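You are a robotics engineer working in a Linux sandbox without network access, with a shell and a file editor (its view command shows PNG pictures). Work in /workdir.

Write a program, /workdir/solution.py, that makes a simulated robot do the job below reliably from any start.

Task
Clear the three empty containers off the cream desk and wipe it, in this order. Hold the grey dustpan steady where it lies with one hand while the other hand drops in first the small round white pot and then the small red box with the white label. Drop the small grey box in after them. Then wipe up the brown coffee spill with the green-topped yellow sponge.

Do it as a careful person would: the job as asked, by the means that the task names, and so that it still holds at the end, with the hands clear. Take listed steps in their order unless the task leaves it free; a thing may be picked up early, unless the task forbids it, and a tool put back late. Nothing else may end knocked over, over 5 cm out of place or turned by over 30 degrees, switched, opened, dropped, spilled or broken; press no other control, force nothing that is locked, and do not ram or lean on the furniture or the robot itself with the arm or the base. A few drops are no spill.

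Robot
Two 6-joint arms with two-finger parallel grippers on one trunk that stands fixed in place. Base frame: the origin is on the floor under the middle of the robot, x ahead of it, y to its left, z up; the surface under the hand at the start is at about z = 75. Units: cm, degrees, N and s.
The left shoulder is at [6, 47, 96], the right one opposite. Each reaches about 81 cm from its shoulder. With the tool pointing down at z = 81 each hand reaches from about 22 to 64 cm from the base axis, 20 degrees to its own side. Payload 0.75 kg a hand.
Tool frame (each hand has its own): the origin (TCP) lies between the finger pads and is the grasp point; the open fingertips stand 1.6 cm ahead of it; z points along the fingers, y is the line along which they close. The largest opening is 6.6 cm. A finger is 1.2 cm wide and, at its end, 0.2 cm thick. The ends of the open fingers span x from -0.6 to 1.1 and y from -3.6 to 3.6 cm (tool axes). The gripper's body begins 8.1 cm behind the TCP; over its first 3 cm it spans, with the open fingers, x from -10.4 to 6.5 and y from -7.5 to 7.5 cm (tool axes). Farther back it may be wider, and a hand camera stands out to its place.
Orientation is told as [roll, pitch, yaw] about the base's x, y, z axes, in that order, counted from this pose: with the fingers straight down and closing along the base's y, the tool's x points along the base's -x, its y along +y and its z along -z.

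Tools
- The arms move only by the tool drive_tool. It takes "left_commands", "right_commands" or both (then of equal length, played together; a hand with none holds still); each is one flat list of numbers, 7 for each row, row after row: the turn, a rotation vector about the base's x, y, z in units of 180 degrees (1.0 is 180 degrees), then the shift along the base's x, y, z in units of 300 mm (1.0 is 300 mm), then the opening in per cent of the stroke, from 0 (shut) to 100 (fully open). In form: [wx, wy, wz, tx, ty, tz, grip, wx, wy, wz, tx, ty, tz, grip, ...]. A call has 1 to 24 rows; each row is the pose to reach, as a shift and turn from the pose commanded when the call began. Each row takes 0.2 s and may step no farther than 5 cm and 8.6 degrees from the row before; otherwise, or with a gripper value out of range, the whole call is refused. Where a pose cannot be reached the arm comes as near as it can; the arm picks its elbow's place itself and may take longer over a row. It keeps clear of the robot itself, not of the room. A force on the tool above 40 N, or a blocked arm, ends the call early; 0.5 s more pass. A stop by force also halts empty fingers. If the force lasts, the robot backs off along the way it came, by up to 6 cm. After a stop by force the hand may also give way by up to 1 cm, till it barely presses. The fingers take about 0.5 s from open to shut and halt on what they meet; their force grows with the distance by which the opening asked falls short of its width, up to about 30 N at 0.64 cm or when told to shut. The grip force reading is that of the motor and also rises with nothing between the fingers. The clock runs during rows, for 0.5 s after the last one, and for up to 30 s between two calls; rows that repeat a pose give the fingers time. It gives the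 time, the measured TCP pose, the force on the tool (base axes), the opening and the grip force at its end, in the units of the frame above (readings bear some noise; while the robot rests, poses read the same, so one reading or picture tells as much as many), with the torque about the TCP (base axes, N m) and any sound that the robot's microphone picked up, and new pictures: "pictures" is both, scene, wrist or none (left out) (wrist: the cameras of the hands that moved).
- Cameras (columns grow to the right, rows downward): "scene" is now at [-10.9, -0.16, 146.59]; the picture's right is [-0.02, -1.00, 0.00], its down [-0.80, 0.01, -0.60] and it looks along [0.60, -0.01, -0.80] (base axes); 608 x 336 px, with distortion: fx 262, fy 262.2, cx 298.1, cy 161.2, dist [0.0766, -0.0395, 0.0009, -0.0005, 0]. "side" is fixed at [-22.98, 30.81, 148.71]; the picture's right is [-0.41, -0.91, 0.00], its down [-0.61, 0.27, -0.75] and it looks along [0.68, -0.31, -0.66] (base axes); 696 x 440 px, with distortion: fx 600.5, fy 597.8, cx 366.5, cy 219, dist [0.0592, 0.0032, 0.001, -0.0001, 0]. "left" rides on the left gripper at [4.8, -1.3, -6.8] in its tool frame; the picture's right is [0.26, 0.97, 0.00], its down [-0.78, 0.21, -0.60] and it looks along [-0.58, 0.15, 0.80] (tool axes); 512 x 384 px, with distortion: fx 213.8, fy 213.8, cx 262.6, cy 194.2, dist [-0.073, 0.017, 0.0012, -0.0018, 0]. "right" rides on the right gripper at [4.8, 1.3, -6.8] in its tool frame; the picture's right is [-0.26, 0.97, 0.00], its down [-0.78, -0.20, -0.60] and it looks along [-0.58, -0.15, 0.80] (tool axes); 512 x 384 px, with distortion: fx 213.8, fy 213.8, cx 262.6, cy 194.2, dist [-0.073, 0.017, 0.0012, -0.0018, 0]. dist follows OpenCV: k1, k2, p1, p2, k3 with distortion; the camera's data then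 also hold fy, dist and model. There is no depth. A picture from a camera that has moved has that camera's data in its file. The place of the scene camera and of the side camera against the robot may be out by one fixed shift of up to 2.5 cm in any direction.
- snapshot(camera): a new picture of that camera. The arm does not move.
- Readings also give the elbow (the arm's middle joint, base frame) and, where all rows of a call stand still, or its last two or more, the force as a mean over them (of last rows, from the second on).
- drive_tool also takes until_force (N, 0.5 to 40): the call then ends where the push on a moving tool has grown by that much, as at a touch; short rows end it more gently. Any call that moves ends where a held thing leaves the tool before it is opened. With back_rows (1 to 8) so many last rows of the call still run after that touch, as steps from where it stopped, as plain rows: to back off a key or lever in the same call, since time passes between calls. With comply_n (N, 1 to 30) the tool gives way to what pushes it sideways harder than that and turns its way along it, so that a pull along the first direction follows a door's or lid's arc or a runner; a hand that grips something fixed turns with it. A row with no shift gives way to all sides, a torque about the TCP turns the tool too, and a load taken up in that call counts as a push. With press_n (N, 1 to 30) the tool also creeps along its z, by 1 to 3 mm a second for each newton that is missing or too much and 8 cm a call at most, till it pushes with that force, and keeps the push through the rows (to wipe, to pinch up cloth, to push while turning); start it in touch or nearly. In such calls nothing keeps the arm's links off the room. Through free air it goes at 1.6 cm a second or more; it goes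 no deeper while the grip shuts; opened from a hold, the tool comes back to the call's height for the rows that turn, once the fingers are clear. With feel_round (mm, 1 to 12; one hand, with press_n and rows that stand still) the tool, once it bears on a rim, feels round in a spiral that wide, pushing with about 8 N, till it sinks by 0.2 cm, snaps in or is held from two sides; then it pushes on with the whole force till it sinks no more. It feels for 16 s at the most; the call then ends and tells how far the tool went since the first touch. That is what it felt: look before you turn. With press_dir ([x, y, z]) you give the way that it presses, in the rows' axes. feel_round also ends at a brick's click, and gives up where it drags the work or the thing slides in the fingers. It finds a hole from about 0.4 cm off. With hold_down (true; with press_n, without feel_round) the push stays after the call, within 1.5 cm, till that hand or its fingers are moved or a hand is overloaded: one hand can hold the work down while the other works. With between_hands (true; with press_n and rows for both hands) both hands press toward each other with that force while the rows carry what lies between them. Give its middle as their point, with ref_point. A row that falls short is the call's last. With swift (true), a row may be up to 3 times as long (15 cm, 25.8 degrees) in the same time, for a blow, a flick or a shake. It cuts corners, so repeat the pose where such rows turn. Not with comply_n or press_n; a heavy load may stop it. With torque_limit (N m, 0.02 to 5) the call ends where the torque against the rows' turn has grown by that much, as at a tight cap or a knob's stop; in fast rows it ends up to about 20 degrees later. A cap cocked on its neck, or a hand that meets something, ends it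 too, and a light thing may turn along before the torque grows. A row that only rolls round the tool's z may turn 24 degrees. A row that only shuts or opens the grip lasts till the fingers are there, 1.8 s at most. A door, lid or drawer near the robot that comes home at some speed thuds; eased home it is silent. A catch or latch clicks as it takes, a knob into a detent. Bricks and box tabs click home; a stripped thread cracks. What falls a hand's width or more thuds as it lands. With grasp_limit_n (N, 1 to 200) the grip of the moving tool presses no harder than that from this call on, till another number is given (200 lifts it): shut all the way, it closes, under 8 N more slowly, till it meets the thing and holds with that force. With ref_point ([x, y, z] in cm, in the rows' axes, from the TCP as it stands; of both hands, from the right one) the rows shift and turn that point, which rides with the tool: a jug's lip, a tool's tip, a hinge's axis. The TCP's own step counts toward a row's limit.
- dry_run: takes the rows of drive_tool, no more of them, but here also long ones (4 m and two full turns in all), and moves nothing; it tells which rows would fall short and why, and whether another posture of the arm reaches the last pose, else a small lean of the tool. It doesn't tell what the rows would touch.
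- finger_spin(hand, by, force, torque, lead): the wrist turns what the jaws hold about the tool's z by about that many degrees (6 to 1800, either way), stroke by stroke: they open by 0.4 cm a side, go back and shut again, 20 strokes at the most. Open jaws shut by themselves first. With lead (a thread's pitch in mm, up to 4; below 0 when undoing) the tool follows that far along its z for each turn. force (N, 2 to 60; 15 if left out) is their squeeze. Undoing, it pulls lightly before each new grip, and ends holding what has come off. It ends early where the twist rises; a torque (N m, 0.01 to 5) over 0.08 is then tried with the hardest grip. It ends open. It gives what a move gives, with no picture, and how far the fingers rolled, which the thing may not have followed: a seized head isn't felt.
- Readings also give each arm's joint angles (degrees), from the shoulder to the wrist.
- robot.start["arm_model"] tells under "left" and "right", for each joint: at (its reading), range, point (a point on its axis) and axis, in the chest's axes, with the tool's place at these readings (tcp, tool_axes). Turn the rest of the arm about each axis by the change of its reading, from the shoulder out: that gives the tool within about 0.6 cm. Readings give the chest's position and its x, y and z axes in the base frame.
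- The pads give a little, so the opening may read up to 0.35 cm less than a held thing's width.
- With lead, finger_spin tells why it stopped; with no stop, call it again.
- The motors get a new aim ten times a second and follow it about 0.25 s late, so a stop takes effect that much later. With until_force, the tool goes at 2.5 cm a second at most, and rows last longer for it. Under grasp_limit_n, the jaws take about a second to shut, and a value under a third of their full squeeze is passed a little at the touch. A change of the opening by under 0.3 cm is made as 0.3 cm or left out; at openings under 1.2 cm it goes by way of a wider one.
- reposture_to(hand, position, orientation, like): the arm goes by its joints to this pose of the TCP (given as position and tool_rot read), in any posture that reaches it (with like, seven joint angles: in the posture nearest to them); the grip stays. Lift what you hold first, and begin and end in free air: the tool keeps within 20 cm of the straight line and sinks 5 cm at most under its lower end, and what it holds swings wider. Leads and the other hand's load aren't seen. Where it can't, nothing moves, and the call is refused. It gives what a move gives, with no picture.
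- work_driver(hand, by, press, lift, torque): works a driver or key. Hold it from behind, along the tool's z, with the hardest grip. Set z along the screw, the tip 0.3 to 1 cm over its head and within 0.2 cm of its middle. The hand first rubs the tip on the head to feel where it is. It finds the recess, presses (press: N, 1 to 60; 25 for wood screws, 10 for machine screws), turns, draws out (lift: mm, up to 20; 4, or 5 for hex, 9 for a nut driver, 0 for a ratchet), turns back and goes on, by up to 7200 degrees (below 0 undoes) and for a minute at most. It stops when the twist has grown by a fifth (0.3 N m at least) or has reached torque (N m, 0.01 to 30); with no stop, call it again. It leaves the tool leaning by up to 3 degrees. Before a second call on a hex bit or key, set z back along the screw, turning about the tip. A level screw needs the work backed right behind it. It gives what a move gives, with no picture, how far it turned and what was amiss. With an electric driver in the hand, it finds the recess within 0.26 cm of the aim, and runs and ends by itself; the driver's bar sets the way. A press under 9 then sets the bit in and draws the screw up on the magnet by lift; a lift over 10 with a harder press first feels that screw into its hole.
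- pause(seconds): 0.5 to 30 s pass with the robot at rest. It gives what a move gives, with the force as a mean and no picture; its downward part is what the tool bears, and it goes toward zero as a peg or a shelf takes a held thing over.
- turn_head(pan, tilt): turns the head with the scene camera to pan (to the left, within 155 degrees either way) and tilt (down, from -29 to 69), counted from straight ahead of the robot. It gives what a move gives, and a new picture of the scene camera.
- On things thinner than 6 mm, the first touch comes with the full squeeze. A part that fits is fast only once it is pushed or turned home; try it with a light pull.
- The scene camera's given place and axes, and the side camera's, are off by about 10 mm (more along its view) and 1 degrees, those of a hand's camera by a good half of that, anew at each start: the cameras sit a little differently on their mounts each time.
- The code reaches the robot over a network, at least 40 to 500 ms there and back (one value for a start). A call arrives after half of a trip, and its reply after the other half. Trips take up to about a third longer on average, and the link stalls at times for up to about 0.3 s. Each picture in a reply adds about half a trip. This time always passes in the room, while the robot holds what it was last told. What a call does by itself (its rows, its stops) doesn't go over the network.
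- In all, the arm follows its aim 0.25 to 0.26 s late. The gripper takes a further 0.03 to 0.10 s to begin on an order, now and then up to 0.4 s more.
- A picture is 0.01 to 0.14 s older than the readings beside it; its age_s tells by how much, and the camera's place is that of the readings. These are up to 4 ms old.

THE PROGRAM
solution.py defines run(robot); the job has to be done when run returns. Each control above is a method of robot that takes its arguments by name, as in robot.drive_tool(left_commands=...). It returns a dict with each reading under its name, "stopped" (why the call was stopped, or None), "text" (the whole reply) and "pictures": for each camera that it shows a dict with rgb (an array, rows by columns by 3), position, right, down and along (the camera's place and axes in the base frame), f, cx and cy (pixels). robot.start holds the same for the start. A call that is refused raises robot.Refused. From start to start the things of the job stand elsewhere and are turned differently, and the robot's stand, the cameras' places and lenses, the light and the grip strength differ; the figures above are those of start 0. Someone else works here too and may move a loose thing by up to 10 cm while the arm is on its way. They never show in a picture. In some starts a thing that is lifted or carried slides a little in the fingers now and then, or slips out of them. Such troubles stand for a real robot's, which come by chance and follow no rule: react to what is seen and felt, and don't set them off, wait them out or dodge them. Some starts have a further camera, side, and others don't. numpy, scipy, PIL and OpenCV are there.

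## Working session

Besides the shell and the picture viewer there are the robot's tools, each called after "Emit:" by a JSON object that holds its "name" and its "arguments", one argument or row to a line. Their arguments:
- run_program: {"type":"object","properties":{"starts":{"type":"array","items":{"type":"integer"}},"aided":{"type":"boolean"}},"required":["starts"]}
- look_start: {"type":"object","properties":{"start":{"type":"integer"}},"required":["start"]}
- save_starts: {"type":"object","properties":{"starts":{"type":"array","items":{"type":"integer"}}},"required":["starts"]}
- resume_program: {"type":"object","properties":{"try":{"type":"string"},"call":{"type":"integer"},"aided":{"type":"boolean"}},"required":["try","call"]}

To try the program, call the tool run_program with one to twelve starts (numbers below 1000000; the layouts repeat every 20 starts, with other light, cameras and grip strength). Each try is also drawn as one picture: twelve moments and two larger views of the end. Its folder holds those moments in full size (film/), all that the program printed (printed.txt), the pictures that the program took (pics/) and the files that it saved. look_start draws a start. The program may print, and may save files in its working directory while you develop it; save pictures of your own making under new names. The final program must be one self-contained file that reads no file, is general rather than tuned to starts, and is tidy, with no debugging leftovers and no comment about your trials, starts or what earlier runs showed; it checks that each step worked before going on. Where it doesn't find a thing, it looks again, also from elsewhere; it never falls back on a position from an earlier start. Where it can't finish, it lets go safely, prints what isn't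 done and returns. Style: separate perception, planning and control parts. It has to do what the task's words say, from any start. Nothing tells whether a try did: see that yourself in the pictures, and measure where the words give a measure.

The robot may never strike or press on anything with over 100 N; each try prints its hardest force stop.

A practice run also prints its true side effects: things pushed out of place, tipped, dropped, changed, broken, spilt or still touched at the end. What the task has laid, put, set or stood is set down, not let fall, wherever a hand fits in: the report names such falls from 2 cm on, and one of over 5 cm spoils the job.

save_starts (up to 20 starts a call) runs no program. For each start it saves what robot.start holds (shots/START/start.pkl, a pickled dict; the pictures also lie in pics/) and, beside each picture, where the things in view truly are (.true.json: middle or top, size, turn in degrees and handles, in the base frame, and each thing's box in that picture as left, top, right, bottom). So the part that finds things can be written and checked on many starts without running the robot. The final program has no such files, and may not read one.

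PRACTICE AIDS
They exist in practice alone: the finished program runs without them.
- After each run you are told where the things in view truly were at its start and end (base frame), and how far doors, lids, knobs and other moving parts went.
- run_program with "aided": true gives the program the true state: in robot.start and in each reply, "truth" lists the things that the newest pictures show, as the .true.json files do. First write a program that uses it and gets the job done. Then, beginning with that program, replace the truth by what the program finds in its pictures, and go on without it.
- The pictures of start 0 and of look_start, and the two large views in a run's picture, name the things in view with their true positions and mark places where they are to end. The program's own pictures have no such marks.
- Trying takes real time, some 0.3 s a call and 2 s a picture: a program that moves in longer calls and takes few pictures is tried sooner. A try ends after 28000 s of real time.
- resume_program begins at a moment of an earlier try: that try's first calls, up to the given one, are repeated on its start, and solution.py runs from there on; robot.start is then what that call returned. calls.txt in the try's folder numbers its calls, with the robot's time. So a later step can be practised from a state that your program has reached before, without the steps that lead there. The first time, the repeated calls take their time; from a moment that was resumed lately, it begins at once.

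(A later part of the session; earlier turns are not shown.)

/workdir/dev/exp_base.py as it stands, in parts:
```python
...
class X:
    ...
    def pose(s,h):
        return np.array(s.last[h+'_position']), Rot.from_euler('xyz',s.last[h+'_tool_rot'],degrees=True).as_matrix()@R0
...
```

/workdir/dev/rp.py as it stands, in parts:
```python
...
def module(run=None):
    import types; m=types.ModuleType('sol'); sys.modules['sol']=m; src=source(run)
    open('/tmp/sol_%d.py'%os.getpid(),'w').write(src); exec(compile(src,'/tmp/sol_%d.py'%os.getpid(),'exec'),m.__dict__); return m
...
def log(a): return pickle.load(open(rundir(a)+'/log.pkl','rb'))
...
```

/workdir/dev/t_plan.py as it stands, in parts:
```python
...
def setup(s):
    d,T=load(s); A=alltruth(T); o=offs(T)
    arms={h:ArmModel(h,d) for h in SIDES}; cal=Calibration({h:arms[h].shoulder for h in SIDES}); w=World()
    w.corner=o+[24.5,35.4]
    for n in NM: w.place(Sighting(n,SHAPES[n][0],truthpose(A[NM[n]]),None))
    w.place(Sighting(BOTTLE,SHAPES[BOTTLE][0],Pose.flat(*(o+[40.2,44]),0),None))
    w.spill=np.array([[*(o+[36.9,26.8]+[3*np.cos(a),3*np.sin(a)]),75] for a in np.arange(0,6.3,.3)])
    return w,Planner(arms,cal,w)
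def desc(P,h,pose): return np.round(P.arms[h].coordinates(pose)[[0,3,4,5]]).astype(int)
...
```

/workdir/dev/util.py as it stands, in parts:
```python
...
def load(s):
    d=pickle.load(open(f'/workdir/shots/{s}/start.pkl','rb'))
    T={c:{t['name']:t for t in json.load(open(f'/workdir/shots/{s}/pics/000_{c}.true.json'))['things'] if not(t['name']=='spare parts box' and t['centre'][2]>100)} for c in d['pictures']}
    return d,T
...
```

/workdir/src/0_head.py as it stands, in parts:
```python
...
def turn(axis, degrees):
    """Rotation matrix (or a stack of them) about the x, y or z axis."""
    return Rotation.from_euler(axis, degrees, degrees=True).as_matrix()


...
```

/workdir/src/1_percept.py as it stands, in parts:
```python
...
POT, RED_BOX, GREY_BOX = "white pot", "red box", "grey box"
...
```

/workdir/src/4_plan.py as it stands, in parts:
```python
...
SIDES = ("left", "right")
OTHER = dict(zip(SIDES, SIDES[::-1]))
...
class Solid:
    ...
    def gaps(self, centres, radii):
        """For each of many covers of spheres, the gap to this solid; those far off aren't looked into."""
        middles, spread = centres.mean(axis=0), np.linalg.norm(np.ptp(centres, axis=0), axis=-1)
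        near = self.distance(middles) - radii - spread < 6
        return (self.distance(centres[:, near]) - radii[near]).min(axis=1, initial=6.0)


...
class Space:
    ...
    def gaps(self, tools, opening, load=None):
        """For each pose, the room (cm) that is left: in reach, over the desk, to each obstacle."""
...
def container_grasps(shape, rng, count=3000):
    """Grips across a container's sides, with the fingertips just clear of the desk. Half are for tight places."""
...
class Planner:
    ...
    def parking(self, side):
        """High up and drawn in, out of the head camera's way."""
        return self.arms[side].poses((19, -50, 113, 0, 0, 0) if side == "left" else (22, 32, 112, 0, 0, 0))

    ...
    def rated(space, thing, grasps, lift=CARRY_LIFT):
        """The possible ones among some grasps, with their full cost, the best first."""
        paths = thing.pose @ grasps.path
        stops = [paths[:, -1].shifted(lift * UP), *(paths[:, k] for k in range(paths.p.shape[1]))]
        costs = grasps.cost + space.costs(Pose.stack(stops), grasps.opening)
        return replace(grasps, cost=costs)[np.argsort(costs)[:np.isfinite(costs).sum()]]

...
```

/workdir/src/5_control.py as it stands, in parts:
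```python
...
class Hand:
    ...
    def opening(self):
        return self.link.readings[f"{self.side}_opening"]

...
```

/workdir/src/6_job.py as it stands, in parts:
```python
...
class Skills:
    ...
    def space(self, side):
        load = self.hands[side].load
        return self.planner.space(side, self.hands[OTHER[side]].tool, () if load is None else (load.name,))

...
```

View /workdir/view/a.png

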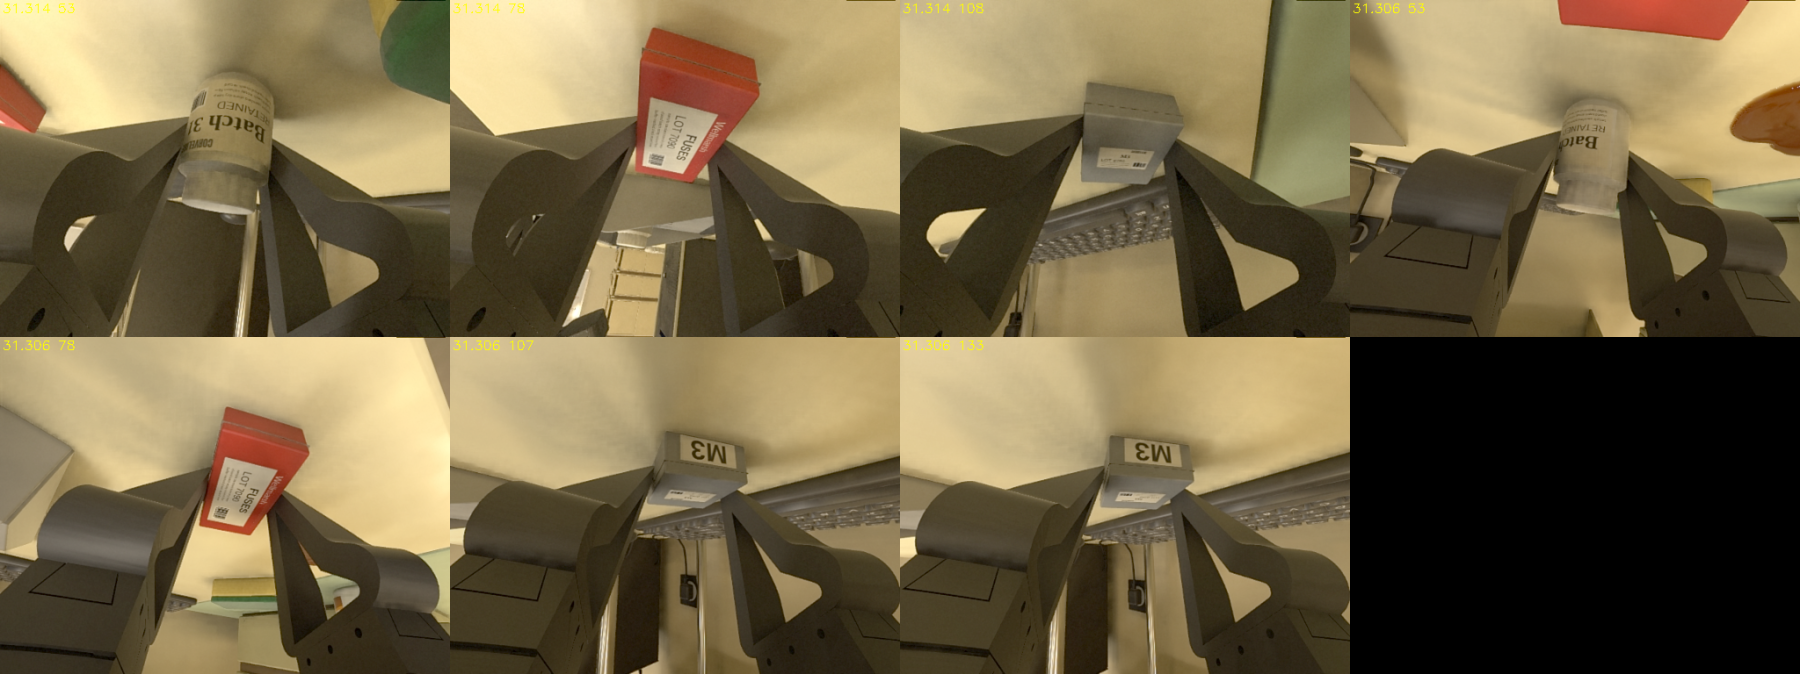

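```bash
cd /workdir && sed -n 400,500p src/4_plan.py; cat dev/t_plan.py; cat dev/t_chain.py
```

```text
    def transfers(self, side, other_tool, name, count=3000):
        """Good ways to get a container into the dustpan, each to another spot; the best first."""
        thing, pan, rng = self.world.things[name], self.world.things[PAN].pose, self.rng
        space = self.space(side, other_tool, (name,))
        grasps = self.rated(space, thing, container_grasps(thing.shape, rng))
        if not len(grasps):
            return None
        many, rim, height = 12 * count, underside(thing.shape), thing.shape.size[2]
        chances = np.exp((grasps.cost[0] - grasps.cost) / 2)
        grasps = grasps[rng.choice(len(grasps), many, p=chances / chances.sum())]
        spots = rng.uniform((-2, -10.5, 0), (9.5, 10.5, 0), (many, 3))
        aim = heading(pan.outward(spots) - space.arm.shoulder) - pan.yaw + rng.normal(0, 28, many)
        extra_tilt = now_and_then(rng, many, 0.5, 32 if height < 2.5 else 8, -8)
        R = turn("ZYZ", columns(aim, -extra_tilt, -heading(-grasps.held.R[:, 0])))
        spots[:, 2] = 0.5 + now_and_then(rng, many, 0.5, 3, 0) - (R[:, 2] @ rim.T).min(axis=1)
        fall = spots[:, 2] + height / 2 * (R[:, 2, 2] - 1)
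        footprints = Pose(spots, turn("z", aim - heading(-grasps.held.R[:, 0]))).outward(rim)
        off_walls = PAN_HALF_WIDTH - abs(footprints[..., 1]).max(axis=1) - WALL_ROOM
        costs = (grasps.cost + (1.0 if height < 2.5 else 2.0) * fall + 3 * (fall > 1.7)
                 + (spots[:, 0] - 6).clip(0) ** 2 / 5 + crowding(off_walls, 1.0))
        ways = Transfer(grasps, Pose(spots + PAN_FLOOR * UP, R), costs)
        ways = ways[np.flatnonzero((space.slack(ways.release(pan)) > 0) & (fall < 3.8) & (off_walls > 0))[:count]]
        if not len(ways):
            return None
        tools = ways.release(pan)
        costs = ways.cost + space.costs(Pose.stack([tools.shifted(lift * UP) for lift in (CARRY_LIFT, 3, 0)]),
                                        ways.grasp.width + FINGER_PLAY, ways.grasp.held.outward(rim))
        for other in map(self.world.things.get, self.world.cleared):
            costs += self._stacking(solids_of(other.name, other.shape, other.pose)[0], name, ways)
        order = np.argsort(costs)[:np.isfinite(costs).sum()]
        cells = np.c_[ways.spot.p[order, :2] / 1.5, ways.spot.p[order, 2] / 2, ways.spot.yaw[order] / 60].round()
        order = order[np.sort(np.unique(cells, axis=0, return_index=True)[1])[:90]]
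        return replace(ways, cost=costs)[order] if len(order) else None

    def _stacking(self, solid, name, ways):
        """For each way, the cost of letting a container fall on a solid."""
        rims = (self.world.things[PAN].pose @ ways.spot).outward(underside(self.world.things[name].shape))
        rims[..., 2] = DESK_Z + 1.0
        return 12.0 * (solid.gaps(rims, np.full(rims.shape[1], 0.2)) < 0)

    def _release_cover(self, side, name, ways, lift=0.0):
        tools = ways.release(self.world.things[PAN].pose).shifted(lift * UP)
        load = ways.grasp.held.outward(underside(self.world.things[name].shape))
        return self.space(side).cover(tools, ways.grasp.width + FINGER_PLAY, load)

    def _clashes(self, side, name, ways, later_name, later_ways):
        """For each spot of one container, the cost that it adds to each way of a later one."""
        cover = self._release_cover(side, later_name, later_ways)
        spots = self.world.things[PAN].pose @ ways.spot
        shape = self.world.things[name].shape
        solids = [solids_of(name, shape, Pose.flat(*p[:2], yaw, DESK_Z + PAN_FLOOR))[0]
                  for p, yaw in zip(spots.p, spots.yaw)]
        return np.array([crowding(solid.gaps(*cover)) + self._stacking(solid, later_name, later_ways)
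                         for solid in solids])

    def _ways_with_room_for_last(self, picker, names):
        """Ways for the first containers, with the cost for each choice of their spots, all following."""
        ways = [self.transfers(picker, None, name) for name in names]
        if any(way is None for way in ways):
            return None, None
        axes = [tuple(k for k in range(len(names)) if k != own) for own in range(len(names))]
        table = sum(np.expand_dims(way.cost, axis) for way, axis in zip(ways, axes))
        if len(names) == 2:
            table = table + self._clashes(picker, names[0], ways[0], names[1], ways[1])
        if GREY_BOX in self.world.unseen:
            return ways, table
        own, other = (self.transfers(side, None, GREY_BOX) for side in (picker, OTHER[picker]))
        last = np.full(table.shape, 40.0 if other is None else other.cost[0] + 2)
        if own is not None:
            clashes = sum(np.expand_dims(self._clashes(picker, name, way, GREY_BOX, own), axis)
                          for name, way, axis in zip(names, ways, axes))
            last = np.minimum(last, (own.cost + clashes).min(axis=-1))
        return ways, table + last

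    def with_pan_held(self, names, holding=None):
        """The plan for the first of these containers, chosen so that the others can follow.

        `holding` is the side and tool pose of a hand that holds the dustpan already.
        """
        pan, plans = self.world.things[PAN], []
        for holder in SIDES if holding is None else holding[:1]:
            picker = OTHER[holder]
            holds = self.rated(self.space(holder, None, (PAN,)), pan, handle_grasps())[:80]
            ways, table = self._ways_with_room_for_last(picker, names) if len(holds) else (None, None)
            if ways is None:
                continue
            releasing = [[self._release_cover(picker, name, way, lift) for lift in (0, CARRY_LIFT)]
                         for name, way in zip(names, ways)]
            picking = [[self.arms[picker].spheres(self.world.things[name].pose @ way.grasp.path[:, k], FULL_OPENING)
                        for k in (0, -1)] for name, way in zip(names, ways)]
            for hold in holds if holding is None else [None]:
                tool = holding[1] if hold is None else pan.pose @ hold.path[-1]
                cover = self.arms[holder].spheres(tool, 3.0)
                for late in (False, True) if holding is None else (False,):
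                    total = table + (0.0 if hold is None else hold.cost + 25 * late)
                    for k in range(len(names)):
                        covers = releasing[k] + ([] if late else picking[k])
                        gaps = np.min([sphere_gaps(*c, *cover) for c in covers], axis=0) - ARMS_APART
                        if late and k == 0:
                            hover = self.arms[holder].spheres(pan.pose @ hold.path[0], FULL_OPENING)
import sys,time; sys.path.insert(0,'/workdir/dev')
from t_scene import *
for f in ('2_calib','3_world','4_plan'): exec(open(f'/workdir/src/{f}.py').read())
def setup(s):
    d,T=load(s); A=alltruth(T); o=offs(T)
    arms={h:ArmModel(h,d) for h in SIDES}; cal=Calibration({h:arms[h].shoulder for h in SIDES}); w=World()
    w.corner=o+[24.5,35.4]
    for n in NM: w.place(Sighting(n,SHAPES[n][0],truthpose(A[NM[n]]),None))
    w.place(Sighting(BOTTLE,SHAPES[BOTTLE][0],Pose.flat(*(o+[40.2,44]),0),None))
    w.spill=np.array([[*(o+[36.9,26.8]+[3*np.cos(a),3*np.sin(a)]),75] for a in np.arange(0,6.3,.3)])
    return w,Planner(arms,cal,w)
def desc(P,h,pose): return np.round(P.arms[h].coordinates(pose)[[0,3,4,5]]).astype(int)
def rl(r): return '!!!NOROUTE' if r is None else len(r)
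def one(s):
    w,P=setup(s); P.rng=np.random.default_rng(int(os.environ.get("SEED",0))); holding=None; pan=w.things[PAN].pose; cur={h:P.parking(h) for h in SIDES}; out=f'{s}'
    for i,n in enumerate(CONTAINERS):
        t0=time.time()
        if i==2: cur[OTHER[k]]=P.parking(OTHER[k])
        pl=P.with_pan_held(CONTAINERS[i:2],holding) if i<2 else P.with_either_hand(n)
        if pl is None and holding and i<2: out+=' regrip'; pl=P.with_pan_held(CONTAINERS[i:2])
        if pl is None: out+=f'\n   {n} !!!NO WAY'; continue
        k=pl.picker; h=OTHER[k]
        if i==2 and k!=k0: cur[h]=P.parking(h)
        k0=k
        if pl.hold is not None:
            ht=pan@pl.hold.path[-1]; holding=(h,ht)
            out+=f' hold {h} {desc(P,h,ht)} x{pl.hold.path[-1].p[0]:.0f} c{pl.hold.cost:.1f} total {pl.cost:.0f} {"LATE" if pl.hold_late else ""} r{rl(P.space(h,P.parking(k)).route(P.parking(h),pan@pl.hold.path[0],6.6))}'
            cur[h]=P.parking(h) if pl.hold_late else ht
        g=pl.transfer.grasp; th=w.things[n]; path=th.pose@g.path; rel=pl.transfer.release(pan)
        r1=P.space(k,cur[h]).route(cur[k],path[0],6.6); r2=P.space(k,cur[h],(n,)).route(path[-1].shifted(9*UP),rel.shifted(9*UP),4,g.held.outward(underside(th.shape)))
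        pp=pan@pl.transfer.spot; cur[k]=rel.shifted(9*UP)
        out+=f'\n   {n[:3]} {k[0]} c{g.cost:.1f}+{pl.transfer.cost-g.cost:.1f} {desc(P,k,path[-1])} op{g.opening:.1f} -> {desc(P,k,rel)} {pl.transfer.spot.p.round(1)} W{12.25-abs(Pose.flat(*pl.transfer.spot.p[:2],pl.transfer.spot.yaw).outward(underside(th.shape))[:,1]).max():.1f} {rl(r1)} {rl(r2)} t{time.time()-t0:.0f}'
        w.place(replace(th,pose=Pose.flat(*pp.p[:2],pp.yaw,75.3))); w.cleared.add(n)
        if pl.hold_late: holding=None
    hh,g=P.sponge_plan() or (None,None)
    if g is None: return out+' !!!NO SPONGE'
    sp=w.things[SPONGE]; path=sp.pose@g.path
    L=P.strokes(P.space(hh,P.parking(OTHER[hh]),(SPONGE,)),g.held,w.spill,74.6)
    r2=P.space(hh,P.parking(OTHER[hh]),(SPONGE,)).route(path[-1].shifted(SPONGE_LIFT*UP),L[0].shifted(SPONGE_LIFT*UP),2,g.held.outward(underside(sp.shape)))
    return out+f" | spo {hh} c{g.cost:.1f} {desc(P,hh,path[-1])} {rl(P.space(hh,P.parking(OTHER[hh])).route(cur[hh],path[0],6.6))} n{len(L)} {rl(r2)} z{r2 and round(r2.p[:,2].max()-path[-1].p[2],1)}"
if __name__=='__main__':
    from multiprocessing import Pool
    with Pool(2) as p:
        for o in p.imap(one,[int(a) for a in sys.argv[1:]] or sorted(int(x) for x in os.listdir('shots'))): print(o)
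"""plans of the current source from the state that a logged run had at its first plan"""
import sys; sys.path.insert(0,'/workdir/dev')
from rp import *
import io,contextlib,copy
from dataclasses import replace
def one(a):
    O=module(rundir(a)); fake=Fake(log(a)); J=[]
    def pf(s,name): J.append(s); raise End('x')
    O.Job.plan_for=pf
    try:
        with contextlib.redirect_stdout(io.StringIO()): O.run(fake)
    except End as e: pass
    if not J: return a+' no plan reached'
    S=module(); j=J[0]; res=[]
    cv=lambda p:S.Pose(p.p,p.R)
    for seed in (0,1):
        w=S.World(); w.corner=j.world.corner
        for n,t in j.world.things.items(): w.place(S.Sighting(n,S.SHAPES[n][0],cv(t.pose),None))
        arms={h:S.ArmModel(h,fake.start) for h in S.SIDES}; cal=S.Calibration({h:arms[h].shoulder for h in S.SIDES}); cal.errors=j.calibration.errors
        P=S.Planner(arms,cal,w); P.rng=np.random.default_rng(seed); holding=None; pan=w.things[S.PAN].pose; out=[]
        for i,n in enumerate(S.CONTAINERS):
            p=P.with_pan_held(S.CONTAINERS[i:2],holding) if i<2 else P.with_either_hand(n)
            if p is None and i<2: out.append('REGRIP'); p=P.with_pan_held(S.CONTAINERS[i:2]) or P.with_pan_held(S.CONTAINERS[i:i+1])
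            if p is None: out.append('!!!NO WAY'); continue
            if p.hold is not None: holding=None if p.hold_late else (S.OTHER[p.picker],pan@p.hold.path[-1])
            t=p.transfer; th=w.things[n]; W=12.25-abs(S.Pose.flat(*t.spot.p[:2],t.spot.yaw).outward(S.underside(th.shape))[:,1]).max()
            out.append(f'{p.picker[0]}{"L" if p.hold_late else ""} {t.spot.p.round(1)} W{W:.1f} c{p.cost:.0f}')
            pp=pan@t.spot; w.place(replace(th,pose=S.Pose.flat(*pp.p[:2],pp.yaw,75.3))); w.cleared.add(n)
        res.append(a+' '+' | '.join(out))
    return '\n'.join(res)
if __name__=='__main__':
    from multiprocessing import Pool
    with Pool(2) as p:
        for o in p.imap(one,sys.argv[1:]): print(o,flush=True)
```

```bash
cd /workdir && export OMP_NUM_THREADS=1 OPENBLAS_NUM_THREADS=1 && cat > dev/grips.py <<'E'
"""python dev/grips.py RUNNO...: lean and outcome of every container grip in logged runs (readings only)"""
import sys; sys.path.insert(0,'/workdir/dev')
from rp import *
S=module()
for no in sys.argv[1:]:
  for d in sorted(glob.glob(f'/workdir/runs/{int(no):03d}_*')):
    if not os.path.exists(d+'/log.pkl'): continue
    L=[x for x in pickle.load(open(d+'/log.pkl','rb')) if x[0]=='drive_tool' and 'refused' not in x[2]]
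    for i,(n,kw,r) in enumerate(L):
        for side in S.SIDES:
            c=kw.get(side+'_commands')
            if c and 'grasp_limit_n' in kw and c[6]==0 and r[side+'_opening']>2.9:
                R=S.turn('xyz',r[side+'_tool_rot'])@S.FINGERS_DOWN; op=r[side+'_opening']; end='ok'
                for n2,k2,r2 in L[i+1:]:
                    c2=k2.get(side+'_commands')
                    if c2 and c2[6]>0: break
                    if r2[side+'_opening']<op-0.8: end='LOST'; break
                lean=np.degrees(np.arcsin(R[2,1]))
                if end=='LOST' or op>3.8: print(os.path.basename(d),side[0],f'op {op:.1f} lean {lean:+.0f} tilt {np.degrees(np.arccos(-R[2,2])):.0f}',np.round(r[side+'_position'],1),end)
E
python dev/grips.py $(seq 10 31)
```

```text
011_start0 l op 4.9 lean -0 tilt 10 [60.  22.6 76.8] ok
011_start0 l op 4.9 lean -0 tilt 10 [60.2 22.6 76.7] ok
012_start1 l op 4.9 lean +3 tilt 28 [65.8 13.3 76.9] ok
012_start6 l op 4.3 lean +20 tilt 43 [61.8  2.3 77. ] LOST
012_start6 l op 5.3 lean +4 tilt 46 [61.1  3.6 77.2] ok
015_start21 l op 4.9 lean +2 tilt 28 [65.5 13.4 76.5] ok
015_start23 l op 4.9 lean -0 tilt 28 [65.  20.3 77.3] ok
015_start23 l op 4.9 lean +1 tilt 27 [64.7 20.4 77.1] ok
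015_start24 r op 5.1 lean +0 tilt 44 [59.2  1.7 77. ] ok
015_start26 l op 4.1 lean +21 tilt 38 [61.2  3.5 77.6] LOST
015_start26 l op 5.3 lean -7 tilt 53 [61.4  3.5 77.8] ok
015_start27 r op 4.1 lean +0 tilt 40 [51.9  5.9 76.9] ok
015_start28 r op 4.1 lean -4 tilt 45 [59.4 -3.4 77.2] ok
015_start29 l op 4.9 lean -4 tilt 28 [59.1 10.1 77.2] ok
015_start30 r op 2.9 lean +1 tilt 42 [53.4  7.2 78.7] LOST
015_start30 r op 3.9 lean +0 tilt 23 [45.1  5.3 77.3] ok
015_start32 l op 5.4 lean -3 tilt 41 [63.5 10.5 78.1] ok
019_start14 l op 4.1 lean +15 tilt 29 [63.6 17.  77.6] ok
019_start15 l op 5.0 lean +12 tilt 28 [67.6 18.6 77.7] ok
019_start16 l op 4.9 lean +1 tilt 29 [65.2 15.6 77.3] ok
019_start17 l op 4.9 lean -1 tilt 38 [62.4  7.3 77.2] ok
019_start18 l op 4.9 lean +2 tilt 25 [61.4 17.2 77.2] ok
019_start19 r op 4.9 lean +3 tilt 39 [58.9 -0.8 77.2] ok
019_start44 r op 5.0 lean +4 tilt 45 [58.7  1.6 77.2] ok
019_start45 r op 4.9 lean +3 tilt 36 [52.4  3.4 77. ] ok
019_start47 r op 4.0 lean -5 tilt 39 [51.8  5.6 77.3] ok
019_start48 r op 4.0 lean +8 tilt 37 [59.8 -3.3 78. ] ok
019_start51 l op 3.9 lean +2 tilt 20 [62.8 24.3 77.2] ok
020_start40 l op 3.9 lean -1 tilt 14 [59.8 22.3 76.8] ok
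020_start41 l op 4.9 lean +3 tilt 33 [65.1 13.4 76.7] ok
020_start43 l op 4.9 lean -1 tilt 25 [64.7 20.4 77.3] ok
020_start49 l op 4.9 lean -3 tilt 25 [59.   9.8 77.4] ok
020_start49 l op 4.9 lean -3 tilt 24 [54.6  4.  77.3] ok
020_start50 r op 4.0 lean -9 tilt 10 [44.  -7.1 77.2] ok
020_start50 r op 3.9 lean +2 tilt 22 [45.   5.2 77.3] ok
020_start53 l op 5.2 lean -2 tilt 31 [57.7 10.5 77.4] ok
020_start54 l op 4.3 lean +16 tilt 26 [63.7 17.3 77.6] ok
020_start54 l op 4.1 lean +15 tilt 22 [61.8 16.  77.7] LOST
020_start54 l op 4.1 lean +12 tilt 26 [61.9 16.7 77.4] ok
020_start55 l op 5.0 lean +11 tilt 30 [67.1 19.  77.5] ok
020_start57 l op 4.9 lean -2 tilt 37 [62.6  7.3 77.1] ok
020_start66 l op 5.3 lean -7 tilt 50 [61.5  3.7 77.7] ok
020_start68 r op 4.0 lean -0 tilt 41 [59.6 -3.2 77.6] ok
021_start41 l op 4.9 lean +3 tilt 25 [64.7 13.2 76.5] ok
021_start41 l op 4.9 lean +4 tilt 33 [57.4  4.4 76.8] ok
021_start52 l op 5.2 lean -0 tilt 46 [63.2 10.1 77.7] ok
021_start63 l op 4.9 lean +1 tilt 29 [65.  20.4 77.3] ok
021_start64 l op 5.1 lean -0 tilt 14 [42.1  1.2 77. ] ok
021_start64 r op 5.1 lean +6 tilt 43 [59.1  1.8 77.4] ok
021_start65 r op 4.9 lean +2 tilt 33 [52.5  3.6 77.1] ok
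021_start67 r op 4.2 lean -4 tilt 33 [51.7  5.6 77.1] ok
021_start69 l op 4.9 lean -3 tilt 26 [59.2 10.1 77.3] ok
021_start69 l op 4.9 lean -2 tilt 20 [56.6  9.  77.2] ok
021_start70 r op 3.9 lean +1 tilt 22 [45.1  5.4 77.4] ok
021_start71 l op 5.0 lean +0 tilt 16 [40.   1.7 77.2] ok
021_start71 l op 3.9 lean +1 tilt 22 [62.8 24.6 77.1] ok
021_start73 l op 3.9 lean -1 tilt 35 [57.3 10.5 76.7] ok
023_start116 l op 4.9 lean -3 tilt 31 [65.6 15.6 77.4] ok
023_start117 l op 4.9 lean -2 tilt 43 [62.6  7.3 77. ] ok
024_start108 r op 4.1 lean -4 tilt 42 [59.4 -3.  77.3] ok
024_start117 l op 4.9 lean -2 tilt 42 [62.   7.5 77. ] ok
027_start214 l op 4.1 lean +15 tilt 29 [63.6 17.  77.7] ok
027_start217 l op 4.9 lean -2 tilt 37 [62.6  7.2 77.1] ok
028_start114 l op 4.3 lean +17 tilt 36 [63.6 17.  77.8] ok
028_start207 r op 4.0 lean -5 tilt 39 [51.8  5.7 77.2] LOST
028_start214 l op 4.2 lean +15 tilt 34 [63.4 16.8 77.8] ok
029_start100 l op 3.3 lean -2 tilt 25 [53.4  6.7 77.1] LOST
029_start100 l op 5.2 lean -1 tilt 34 [48.3  6.4 77.2] ok
029_start100 l op 4.9 lean -1 tilt 19 [59.6 22.5 77. ] ok
029_start100 r op 3.9 lean -1 tilt 33 [53.8  2.8 77.1] ok
029_start105 r op 4.9 lean +3 tilt 35 [52.2  2.9 77. ] ok
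029_start207 l op 4.9 lean +0 tilt 30 [52.3  6.3 77. ] ok
029_start213 l op 4.9 lean -2 tilt 40 [50.5 -0.2 77.8] ok
029_start213 l op 3.9 lean -2 tilt 33 [56.7 10.3 76.9] ok
029_start214 l op 5.0 lean +3 tilt 30 [44.9  2.4 76.9] ok
029_start214 l op 4.0 lean +13 tilt 24 [63.7 17.2 77.6] ok
029_start217 l op 3.2 lean -2 tilt 24 [46.3  7.7 77.6] LOST
029_start217 l op 4.9 lean -2 tilt 40 [62.6  7.3 77.2] ok
029_start217 r op 3.9 lean +1 tilt 9 [48.1 -6.4 76.8] ok
031_start306 l op 4.1 lean +12 tilt 39 [61.   4.2 77.2] LOST
031_start306 l op 4.1 lean +13 tilt 37 [60.7  4.5 77.3] ok
031_start314 l op 4.1 lean +13 tilt 21 [62.8 17.8 77.4] ok
```

```bash
cd /workdir && export OMP_NUM_THREADS=1 OPENBLAS_NUM_THREADS=1 && sed -n 1,128p src/4_plan.py; sed -n 500,547p src/4_plan.py; ls shots | tr '\n' ' '
```

```text
# ======================================================================================
# Planning
# ======================================================================================

SIDES = ("left", "right")
OTHER = dict(zip(SIDES, SIDES[::-1]))
LOOK_DISTANCES = (9.0, 4.5)             # how far short of a grip the hand stops to look
CARRY_LIFT, SPONGE_LIFT = 9.0, 3.5
TRAVEL_RAISE, TRAVEL_SAG = 1.2, 2.0     # how far the soft arm is aimed above a route, and may hang below it
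WALL_ROOM = 1.4                         # containers come down at least this far inside the dustpan's sides
FINGER_PLAY = 1.5                       # a thing's width plus this is the least useful opening
ARMS_APART = 2.0


class ArmModel:
    """Kinematics of one arm with the elbow up, and a cover of spheres for its links and gripper."""

    # (distance from the elbow, radius)
    FOREARM = np.array([(0, 5.3), (4, 4.6), (8, 3.6), (11, 2.9), (14, 2.9), (17, 2.9), (20, 3.2),
                        (23, 4.0), (26.5, 4.2), (30, 4.0)])
    # (x, y, z, radius) in the tool frame
    PALM = np.array([(x, y, -9.8, 2.1) for x in (-2.0, 2.0) for y in (-5.6, -2.8, 0, 2.8, 5.6)]
                    + [(0, 0, -13, 3.6), (0, 0, -16.5, 3.8), (-5, 0, -12.3, 2.4), (-8.6, 0, -11.3, 3.4)])
    # (x, y beyond the finger's inner face, z, radius)
    FINGER = np.array([(0.25, 0.1, 1.15, 0.5), (0.25, 0.25, 0.3, 0.7), (0.15, 0.45, -0.8, 0.95),
                       (0.1, 0.75, -2.3, 1.3), (0, 1.1, -4.2, 1.7), (0, 1.2, -6.5, 1.9)])
    # The stouter finger by which the robot keeps clear of its own table
    GUARDED_FINGER = np.array([(0.25, 0.25, 0.3, 1.2), (0.9, 0.7, -2.3, 1.7), (-0.9, 0.7, -2.3, 1.7),
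                               (1.75, 1.3, -4.2, 1.8), (-1.75, 1.3, -4.2, 1.8), (1.7, 1.1, -6.2, 2.35),
                               (-1.7, 1.1, -6.2, 2.35)])

    def __init__(self, side, start):
        model = start["arm_model"][side]
        points = np.array(model["point"]) + start["chest position"]
        self.side, self.shoulder = side, points[1]
        self.upper, self.fore = np.linalg.norm(points[3] - points[1]), np.linalg.norm(points[5] - points[3])
        self.hand = np.linalg.norm(np.array(model["tcp"]) - model["point"][5])
        rise, outward = points[3] - points[1], unit((points[5] - points[1])[:2])
        self.crook = np.degrees(np.arctan2(rise[:2] @ outward, rise[2])) - model["at"][1]
        self.lowest_rise = 90 - self.crook - model["range"][1][1]
        y = -1.3 if side == "left" else 1.3
        self.camera = np.array([(4.9, y, -7.2, 1.6), (4.3, y, -9.8, 2.2)])

    def _joints(self, tools):
        """Elbows, wrists, and the upper arm's rise in radians."""
        wrist = tools.p - self.hand * tools.R[..., 2]
        span = wrist - self.shoulder
        length = np.linalg.norm(span, axis=-1)
        cosine = (self.upper ** 2 + length ** 2 - self.fore ** 2) / (2 * self.upper * length)
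        rise = np.arcsin(span[..., 2] / length) + np.arccos(cosine.clip(-1, 1))
        upper = np.cos(rise)[..., None] * unit(span * [1, 1, 0]) + np.sin(rise)[..., None] * UP
        return self.shoulder + self.upper * upper, wrist, rise

    def slack(self, tools):
        """How far each pose is from the end of the arm's range: cm of reach, or eights of degrees."""
        elbow, wrist, rise = self._joints(tools)
        span, forearm = wrist - self.shoulder, unit(wrist - elbow)
        hinge = unit(np.cross(forearm, tools.R[..., 2]))

        def angle(a, b):
            return np.degrees(np.arccos((a * b).sum(axis=-1).clip(-1, 1)))

        pitch = angle(forearm, tools.R[..., 2])
        spare = [np.degrees(rise) - self.lowest_rise, pitch - 12, 124 - pitch,
                 100 - angle(hinge, unit(np.cross(UP, span))), 160 - angle(hinge, tools.R[..., 1])]
        return np.min([self.upper + self.fore - 0.3 - np.linalg.norm(span, axis=-1),
                       np.linalg.norm(span[..., :2], axis=-1) - 12, np.min(spare, axis=0) / 8], axis=0)

    def spheres(self, tools, opening, finger=FINGER):
        """Centres (poses, spheres, 3) and radii of the cover; the fingers' come last."""
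        elbow, wrist, _ = self._joints(tools)
        upper, side = elbow - self.shoulder, unit(np.cross(UP, wrist - self.shoulder))
        crook = np.radians(self.crook)
        bend = np.cos(crook) * (np.cos(crook) * upper - np.sin(crook) * np.cross(side, upper))
        spread = (np.asarray(opening)[..., None] / 2 * tools.R[..., 1])[..., None, :]
        rigid = np.vstack([self.PALM, self.camera])
        centres = [self.shoulder + np.linspace(0.2, 1, 7)[:, None] * bend[..., None, :],
                   elbow[..., None, :] + self.FOREARM[:, :1] / 30 * (wrist - elbow)[..., None, :],
                   tools.outward(rigid[:, :3]),
                   *(tools.outward(finger[:, :3] * [1, sign, 1]) + sign * spread for sign in (1, -1))]
        radii = np.r_[np.full(6, 3.0), 5.0, self.FOREARM[:, 1], rigid[:, 3], finger[:, 3], finger[:, 3]]
        return np.concatenate(centres, axis=-2), radii

    def coordinates(self, tools):
        """Poses as distance and bearing from the shoulder, height, yaw from that bearing, tilt, lean."""
        reach = tools.p - self.shoulder
        yaw, pitch, lean = Rotation.from_matrix(tools.R @ FINGERS_DOWN).as_euler("ZYX", True).T
        return columns(np.linalg.norm(reach[..., :2], axis=-1), heading(reach), tools.p[..., 2],
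                       wrap(yaw - heading(reach)), -pitch, lean)

    def poses(self, coordinates):
        distance, bearing, z, yaw, tilt, lean = np.asarray(coordinates, float).T
        place = rotated(turn("z", bearing), columns(distance, 0, z)) + self.shoulder * [1, 1, 0]
        return Pose(place, tool_axes(bearing + yaw, tilt, lean))

    def strain(self, tools):
        """A cost for postures far from the one in which the hand works best."""
        _, _, _, yaw, tilt, lean = self.coordinates(tools).T
        return (yaw / 70) ** 2 + 2 * (yaw / 100) ** 6 + ((tilt - 8) / 28) ** 2 + (lean / 30) ** 2


def sphere_gaps(centres, radii, other_centres, other_radii):
    """For each of many covers of spheres, the gap to one other cover."""
    apart = (cdist(centres.reshape(-1, 3), other_centres) - other_radii).min(axis=1)
    return (apart.reshape(centres.shape[:-1]) - radii).min(axis=-1)


def crowding(gaps, comfortable=2.0):
    """A cost that grows as a gap closes, and is infinite once it has."""
    return np.where(gaps > 0, 3.0 * (1 - gaps / comfortable).clip(0) ** 2, np.inf)


@dataclass(frozen=True)
class Solid:
    """A box to keep `margin` away from; `rounding` widens it into an upright cylinder."""
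    pose: Pose
    half: np.ndarray
    margin: float
    rounding: float = 0.0

    @staticmethod
    def spanning(frame, xs, ys, zs, margin, rounding=0.0):
        spans = np.array([xs, ys, zs], float)
        middle = Pose(frame.outward(spans.mean(axis=1)), frame.R)
        return Solid(middle, np.ptp(spans, axis=1) / 2, margin, rounding)

                            hover = self.arms[holder].spheres(pan.pose @ hold.path[0], FULL_OPENING)
                            gaps = np.minimum(gaps, sphere_gaps(*releasing[0][1], *hover) - ARMS_APART)
                        total = total + crowding(gaps, 4.0).reshape(-1, *[1] * (len(names) - 1 - k))
                    best = np.unravel_index(total.argmin(), total.shape)
                    if np.isfinite(total[best]):
                        plans.append(Plan(picker, ways[0][best[0]], hold, late, total[best]))
        return min(plans, key=lambda plan: plan.cost, default=None)

    def with_either_hand(self, name):
        ways = {side: self.transfers(side, self.parking(OTHER[side]), name) for side in SIDES}
        plans = [Plan(side, way[0], cost=way.cost[0]) for side, way in ways.items() if way is not None]
        return min(plans, key=lambda plan: plan.cost, default=None)

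    def sponge_plan(self):
        """The hand and the grasp for wiping, or None."""
        sponge, plans = self.world.things[SPONGE], []
        for side in SIDES:
            space = self.space(side, self.parking(OTHER[side]), (SPONGE,))
            for grasp in self.rated(space, sponge, sponge_grasps(sponge.shape), SPONGE_LIFT):
                strokes = self.strokes(space, grasp.held, self.world.spill, DESK_Z)
                if strokes:
                    plans.append((grasp.cost - len(strokes) / 8, side, grasp))
        return min(plans, key=lambda plan: plan[0])[1:] if plans else None

    def strokes(self, space, held, stain, level):
        """Tool poses that rub to and fro over a stain, on four arcs about the shoulder from near to far.

        The sponge presses hardest between its middle and the fingers, so that is the part that follows the arcs.
        At the fingers it is pinched narrow, so the arcs begin short of the stain.
        """
        offsets = stain - space.arm.shoulder
        distances, bearings = np.linalg.norm(offsets[:, :2], axis=1), heading(offsets)
        middle, spread = (distances.max() + distances.min()) / 2, max(np.ptp(distances) / 2 - 1.0, 1.0)
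        per_cm = np.degrees(1 / middle)
        span = np.arange(bearings.min() - 4.5 * per_cm, bearings.max() + 4.5 * per_cm, per_cm)
        tool = held.inverse().shifted(held.inverse().p * [-0.5, -0.5, 0])
        load, strokes = held.outward(underside(self.world.things[SPONGE].shape)), []
        for distance in middle + spread * np.array([-2.0, -1.0, 0.0, 1.0]):
            places = space.arm.poses(columns(distance, span, level, 0, 0, 0)).p
            arc = Pose(places, turn("z", span - heading(-held.R[0]))) @ tool
            clear = np.isfinite(space.costs(Pose.stack([arc.shifted(SPONGE_LIFT * UP), arc]), 4.0, load))
            runs = [list(run) for free, run in itertools.groupby(range(len(arc)), clear.__getitem__) if free]
            lane = max(runs, key=len, default=[])
            if len(lane) >= 6:
                turns = [lane[k] for k in (len(lane) // 2, 0, -1, len(lane) // 2)]
                for start, end in zip(turns, turns[1:]):
                    strokes += arc[np.linspace(start, end, abs(end - start) // 2 + 2).round().astype(int)]
        return strokes
0 1 10 11 12 13 14 15 16 17 18 19 3 4 5 6 7 8 9 
```

```bash
cd /workdir && export OMP_NUM_THREADS=1 OPENBLAS_NUM_THREADS=1 && grep -n "FURNITURE" -A12 src/3_world.py src/1_percept.py src/0_head.py | head -40; cat > dev/t_lean.py <<'E'
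from t_plan import *
def go(s):
    w,P=setup(s); out=[]
    th=w.things[GREY_BOX]
    for side in SIDES:
        sp=P.space(side,P.parking(OTHER[side]),(GREY_BOX,))
        g=P.rated(sp,th,container_grasps(th.shape,np.random.default_rng(0),int(os.environ.get('N',3000))))
        if not len(g): continue
        tools=th.pose@g.path[:,-1]; lean=np.degrees(np.arcsin(abs(tools.R[:,2,1])))
        line=f'{s} {side[0]} n{len(g)}'
        for lo,hi in ((0,.01),(.01,5),(5,10),(10,30)):
            k=np.flatnonzero((lean>=lo)&(lean<hi))
            if len(k):
                k0=k[0]; gp=np.min([sp.gaps((th.pose@g.path[k0:k0+1])[:,j],g.opening[k0:k0+1]) for j in range(3)],axis=0)[0]
                line+=f'\n     lean {lean[k0]:.0f} n{len(k)} c{g.cost[k0]:.1f} w{g.width[k0]:.0f} op{g.opening[k0]:.1f} {desc(P,side,tools[k0])} gaps '+' '.join(f'{i}:{x:.1f}' for i,x in enumerate(gp) if x<2)
        out.append(line)
    return '\n'.join(out)
if __name__=='__main__':
    from multiprocessing import Pool
    with Pool(2) as p:
        for o in p.imap(go,[int(a) for a in sys.argv[1:]]): print(o)
E
python dev/t_lean.py 6 14 15 8 12 1; echo; N=40000 python dev/t_lean.py 6 14 15
```

```text
src/3_world.py:6:FURNITURE = {
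src/3_world.py-7-    "instruments": ((9, 70), (17, 70), (0, 33)),
src/3_world.py-8-    "tray on the instruments": ((22, 70), (17, 70), (33, 40)),
src/3_world.py-9-    "keyboard": ((45.5, 58), (-41, -3), (0, 1.8)),
src/3_world.py-10-    "shelf post": ((42.5, 45), (-46, -43.5), (0, 55)),
src/3_world.py-11-    "mouse": ((41, 52), (-57, -50), (0, 4)),
src/3_world.py-12-    "computer": ((25.3, 66), (-79, -62.4), (0, 35.3)),
src/3_world.py-13-    "shelf": ((39.5, 70), (-61, 15), (38.5, 65)),
src/3_world.py-14-}
src/3_world.py-15-BOTTLE_AREA = ((4, 0), (28, 20))        # the strip of the next table that lies beside the desk
src/3_world.py-16-
src/3_world.py-17-
src/3_world.py-18-class World:
--
src/3_world.py:77:            view.hide(np.array(list(itertools.product(*FURNITURE[clutter]))) + np.r_[self.corner, DESK_Z])
src/3_world.py-78-        shapes = SHAPES[name] if name in self.tumbled else SHAPES[name][:1]
src/3_world.py-79-        return find_small(view, name, shapes, low, high, DESK_Z, view.height_doubt, hint)
src/3_world.py-80-
src/3_world.py-81-    def search_pan(self, view, name):
src/3_world.py-82-        """Look for a container on the dustpan's floor, first where it came down; true if it lies there."""
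src/3_world.py-83-        pan, view = self.things[PAN].pose, self.masked(view, name, PAN)
src/3_world.py-84-        for other in map(self.things.get, self.cleared):
src/3_world.py-85-            other.hide_in(view, 0.6 * view.scale_at(other.middle))
src/3_world.py-86-        for middle, reach, least in ((self.things[name].pose.p, 4, 0.45), (pan.outward([4.0, 0.0, 0.0]), 15, 0.6)):
src/3_world.py-87-            found = find_in_pan(view, name, pan, middle[:2] - reach, middle[:2] + reach)
src/3_world.py-88-            if found and found.score > least and self.is_in_pan(found.pose.p):
src/3_world.py-89-                self.place(found)
6 l n7
     lean 6 n4 c9.0 w4 op6.6 [ 70 -28  41   8] gaps 0:0.9 21:0.3
     lean 12 n3 c9.3 w5 op6.6 [ 70  51  39 -15] gaps 0:0.4
14 l n19
     lean 4 n1 c9.6 w5 op6.6 [64 67 36 -5] gaps 0:0.3 21:0.9
     lean 7 n8 c6.6 w4 op6.6 [63 -4 29  8] gaps 21:0.4
     lean 11 n10 c5.5 w4 op6.6 [ 64 -17  22  12] gaps 0:1.6 21:0.6
15 l n82
     lean 0 n44 c4.7 w5 op6.6 [67 -4 31  0] gaps 0:1.1 12:0.7 21:0.9
     lean 4 n16 c4.0 w5 op6.6 [ 67 -10  28   5] gaps 0:0.9 12:1.2 21:1.2
     lean 7 n16 c4.4 w5 op6.6 [ 67 -11  24   8] gaps 0:0.6 12:1.7 21:1.5
     lean 10 n6 c4.9 w5 op6.6 [ 67 -13  29  12] gaps 0:1.1 12:1.1
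8 r n91
     lean 0 n38 c4.9 w4 op6.6 [ 69 -37  42   0] gaps 0:0.3 1:1.8
     lean 5 n12 c5.1 w4 op6.6 [ 69 -46  42   6] gaps 0:0.3
     lean 6 n26 c5.1 w4 op6.6 [ 69 -42  43   8] gaps 0:0.7 1:2.0
     lean 11 n15 c6.5 w4 op6.6 [ 68 -49  36  13] gaps 0:0.7
12 l n51
     lean 0 n19 c5.9 w5 op6.6 [68 37 42  0] gaps 0:0.6 1:1.9
     lean 4 n11 c6.8 w5 op6.6 [68 40 36 -5] gaps 0:0.8 21:1.7
     lean 9 n15 c6.4 w5 op6.6 [ 68  57  36 -11] gaps 0:0.4 21:1.7
     lean 12 n6 c6.8 w5 op6.6 [ 67  60  40 -15] gaps 0:0.8 12:2.0
1 l n29
     lean 0 n6 c7.9 w5 op6.6 [69 -7 28  0] gaps 0:0.1 10:0.1 12:1.1
     lean 4 n4 c7.5 w5 op6.6 [69 -5 30 -4] gaps 0:0.4 10:0.2 12:1.0
     lean 9 n13 c7.7 w5 op6.6 [ 68  -2  32 -11] gaps 0:0.6 10:0.6 12:1.2 21:1.1
     lean 11 n6 c7.8 w5 op6.6 [ 68   6  33 -13] gaps 0:1.0 10:0.7 12:1.0 21:2.0

6 l n99
     lean 5 n3 c9.5 w5 op6.6 [70 44 47 -7] gaps 0:0.2 1:1.4
     lean 6 n37 c8.7 w4 op6.6 [ 70 -26  40   8] gaps 0:0.8 21:0.4
     lean 13 n59 c8.0 w4 op6.6 [ 69 -37  34  16] gaps 0:0.9 21:0.8
14 l n341
     lean 4 n24 c6.2 w4 op6.6 [63 -9 21  5] gaps 0:1.7 21:0.0
     lean 9 n144 c5.1 w4 op6.6 [ 64 -16  20   9] gaps 0:1.4 21:0.1
     lean 13 n173 c5.0 w4 op6.6 [ 64 -18  22  14] gaps 0:1.9 21:0.6
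15 l n1243
     lean 0 n665 c4.5 w5 op6.6 [67 -1 28  0] gaps 0:1.1 12:1.1 21:1.2
     lean 4 n266 c3.8 w5 op6.6 [ 67 -10  27   5] gaps 0:1.0 12:1.4 21:1.4
     lean 6 n226 c3.9 w5 op6.6 [ 67 -10  28   6] gaps 0:1.0 12:1.3 21:1.6
     lean 10 n86 c4.8 w5 op6.6 [ 67 -14  28  12] gaps 0:1.2 12:1.3
```

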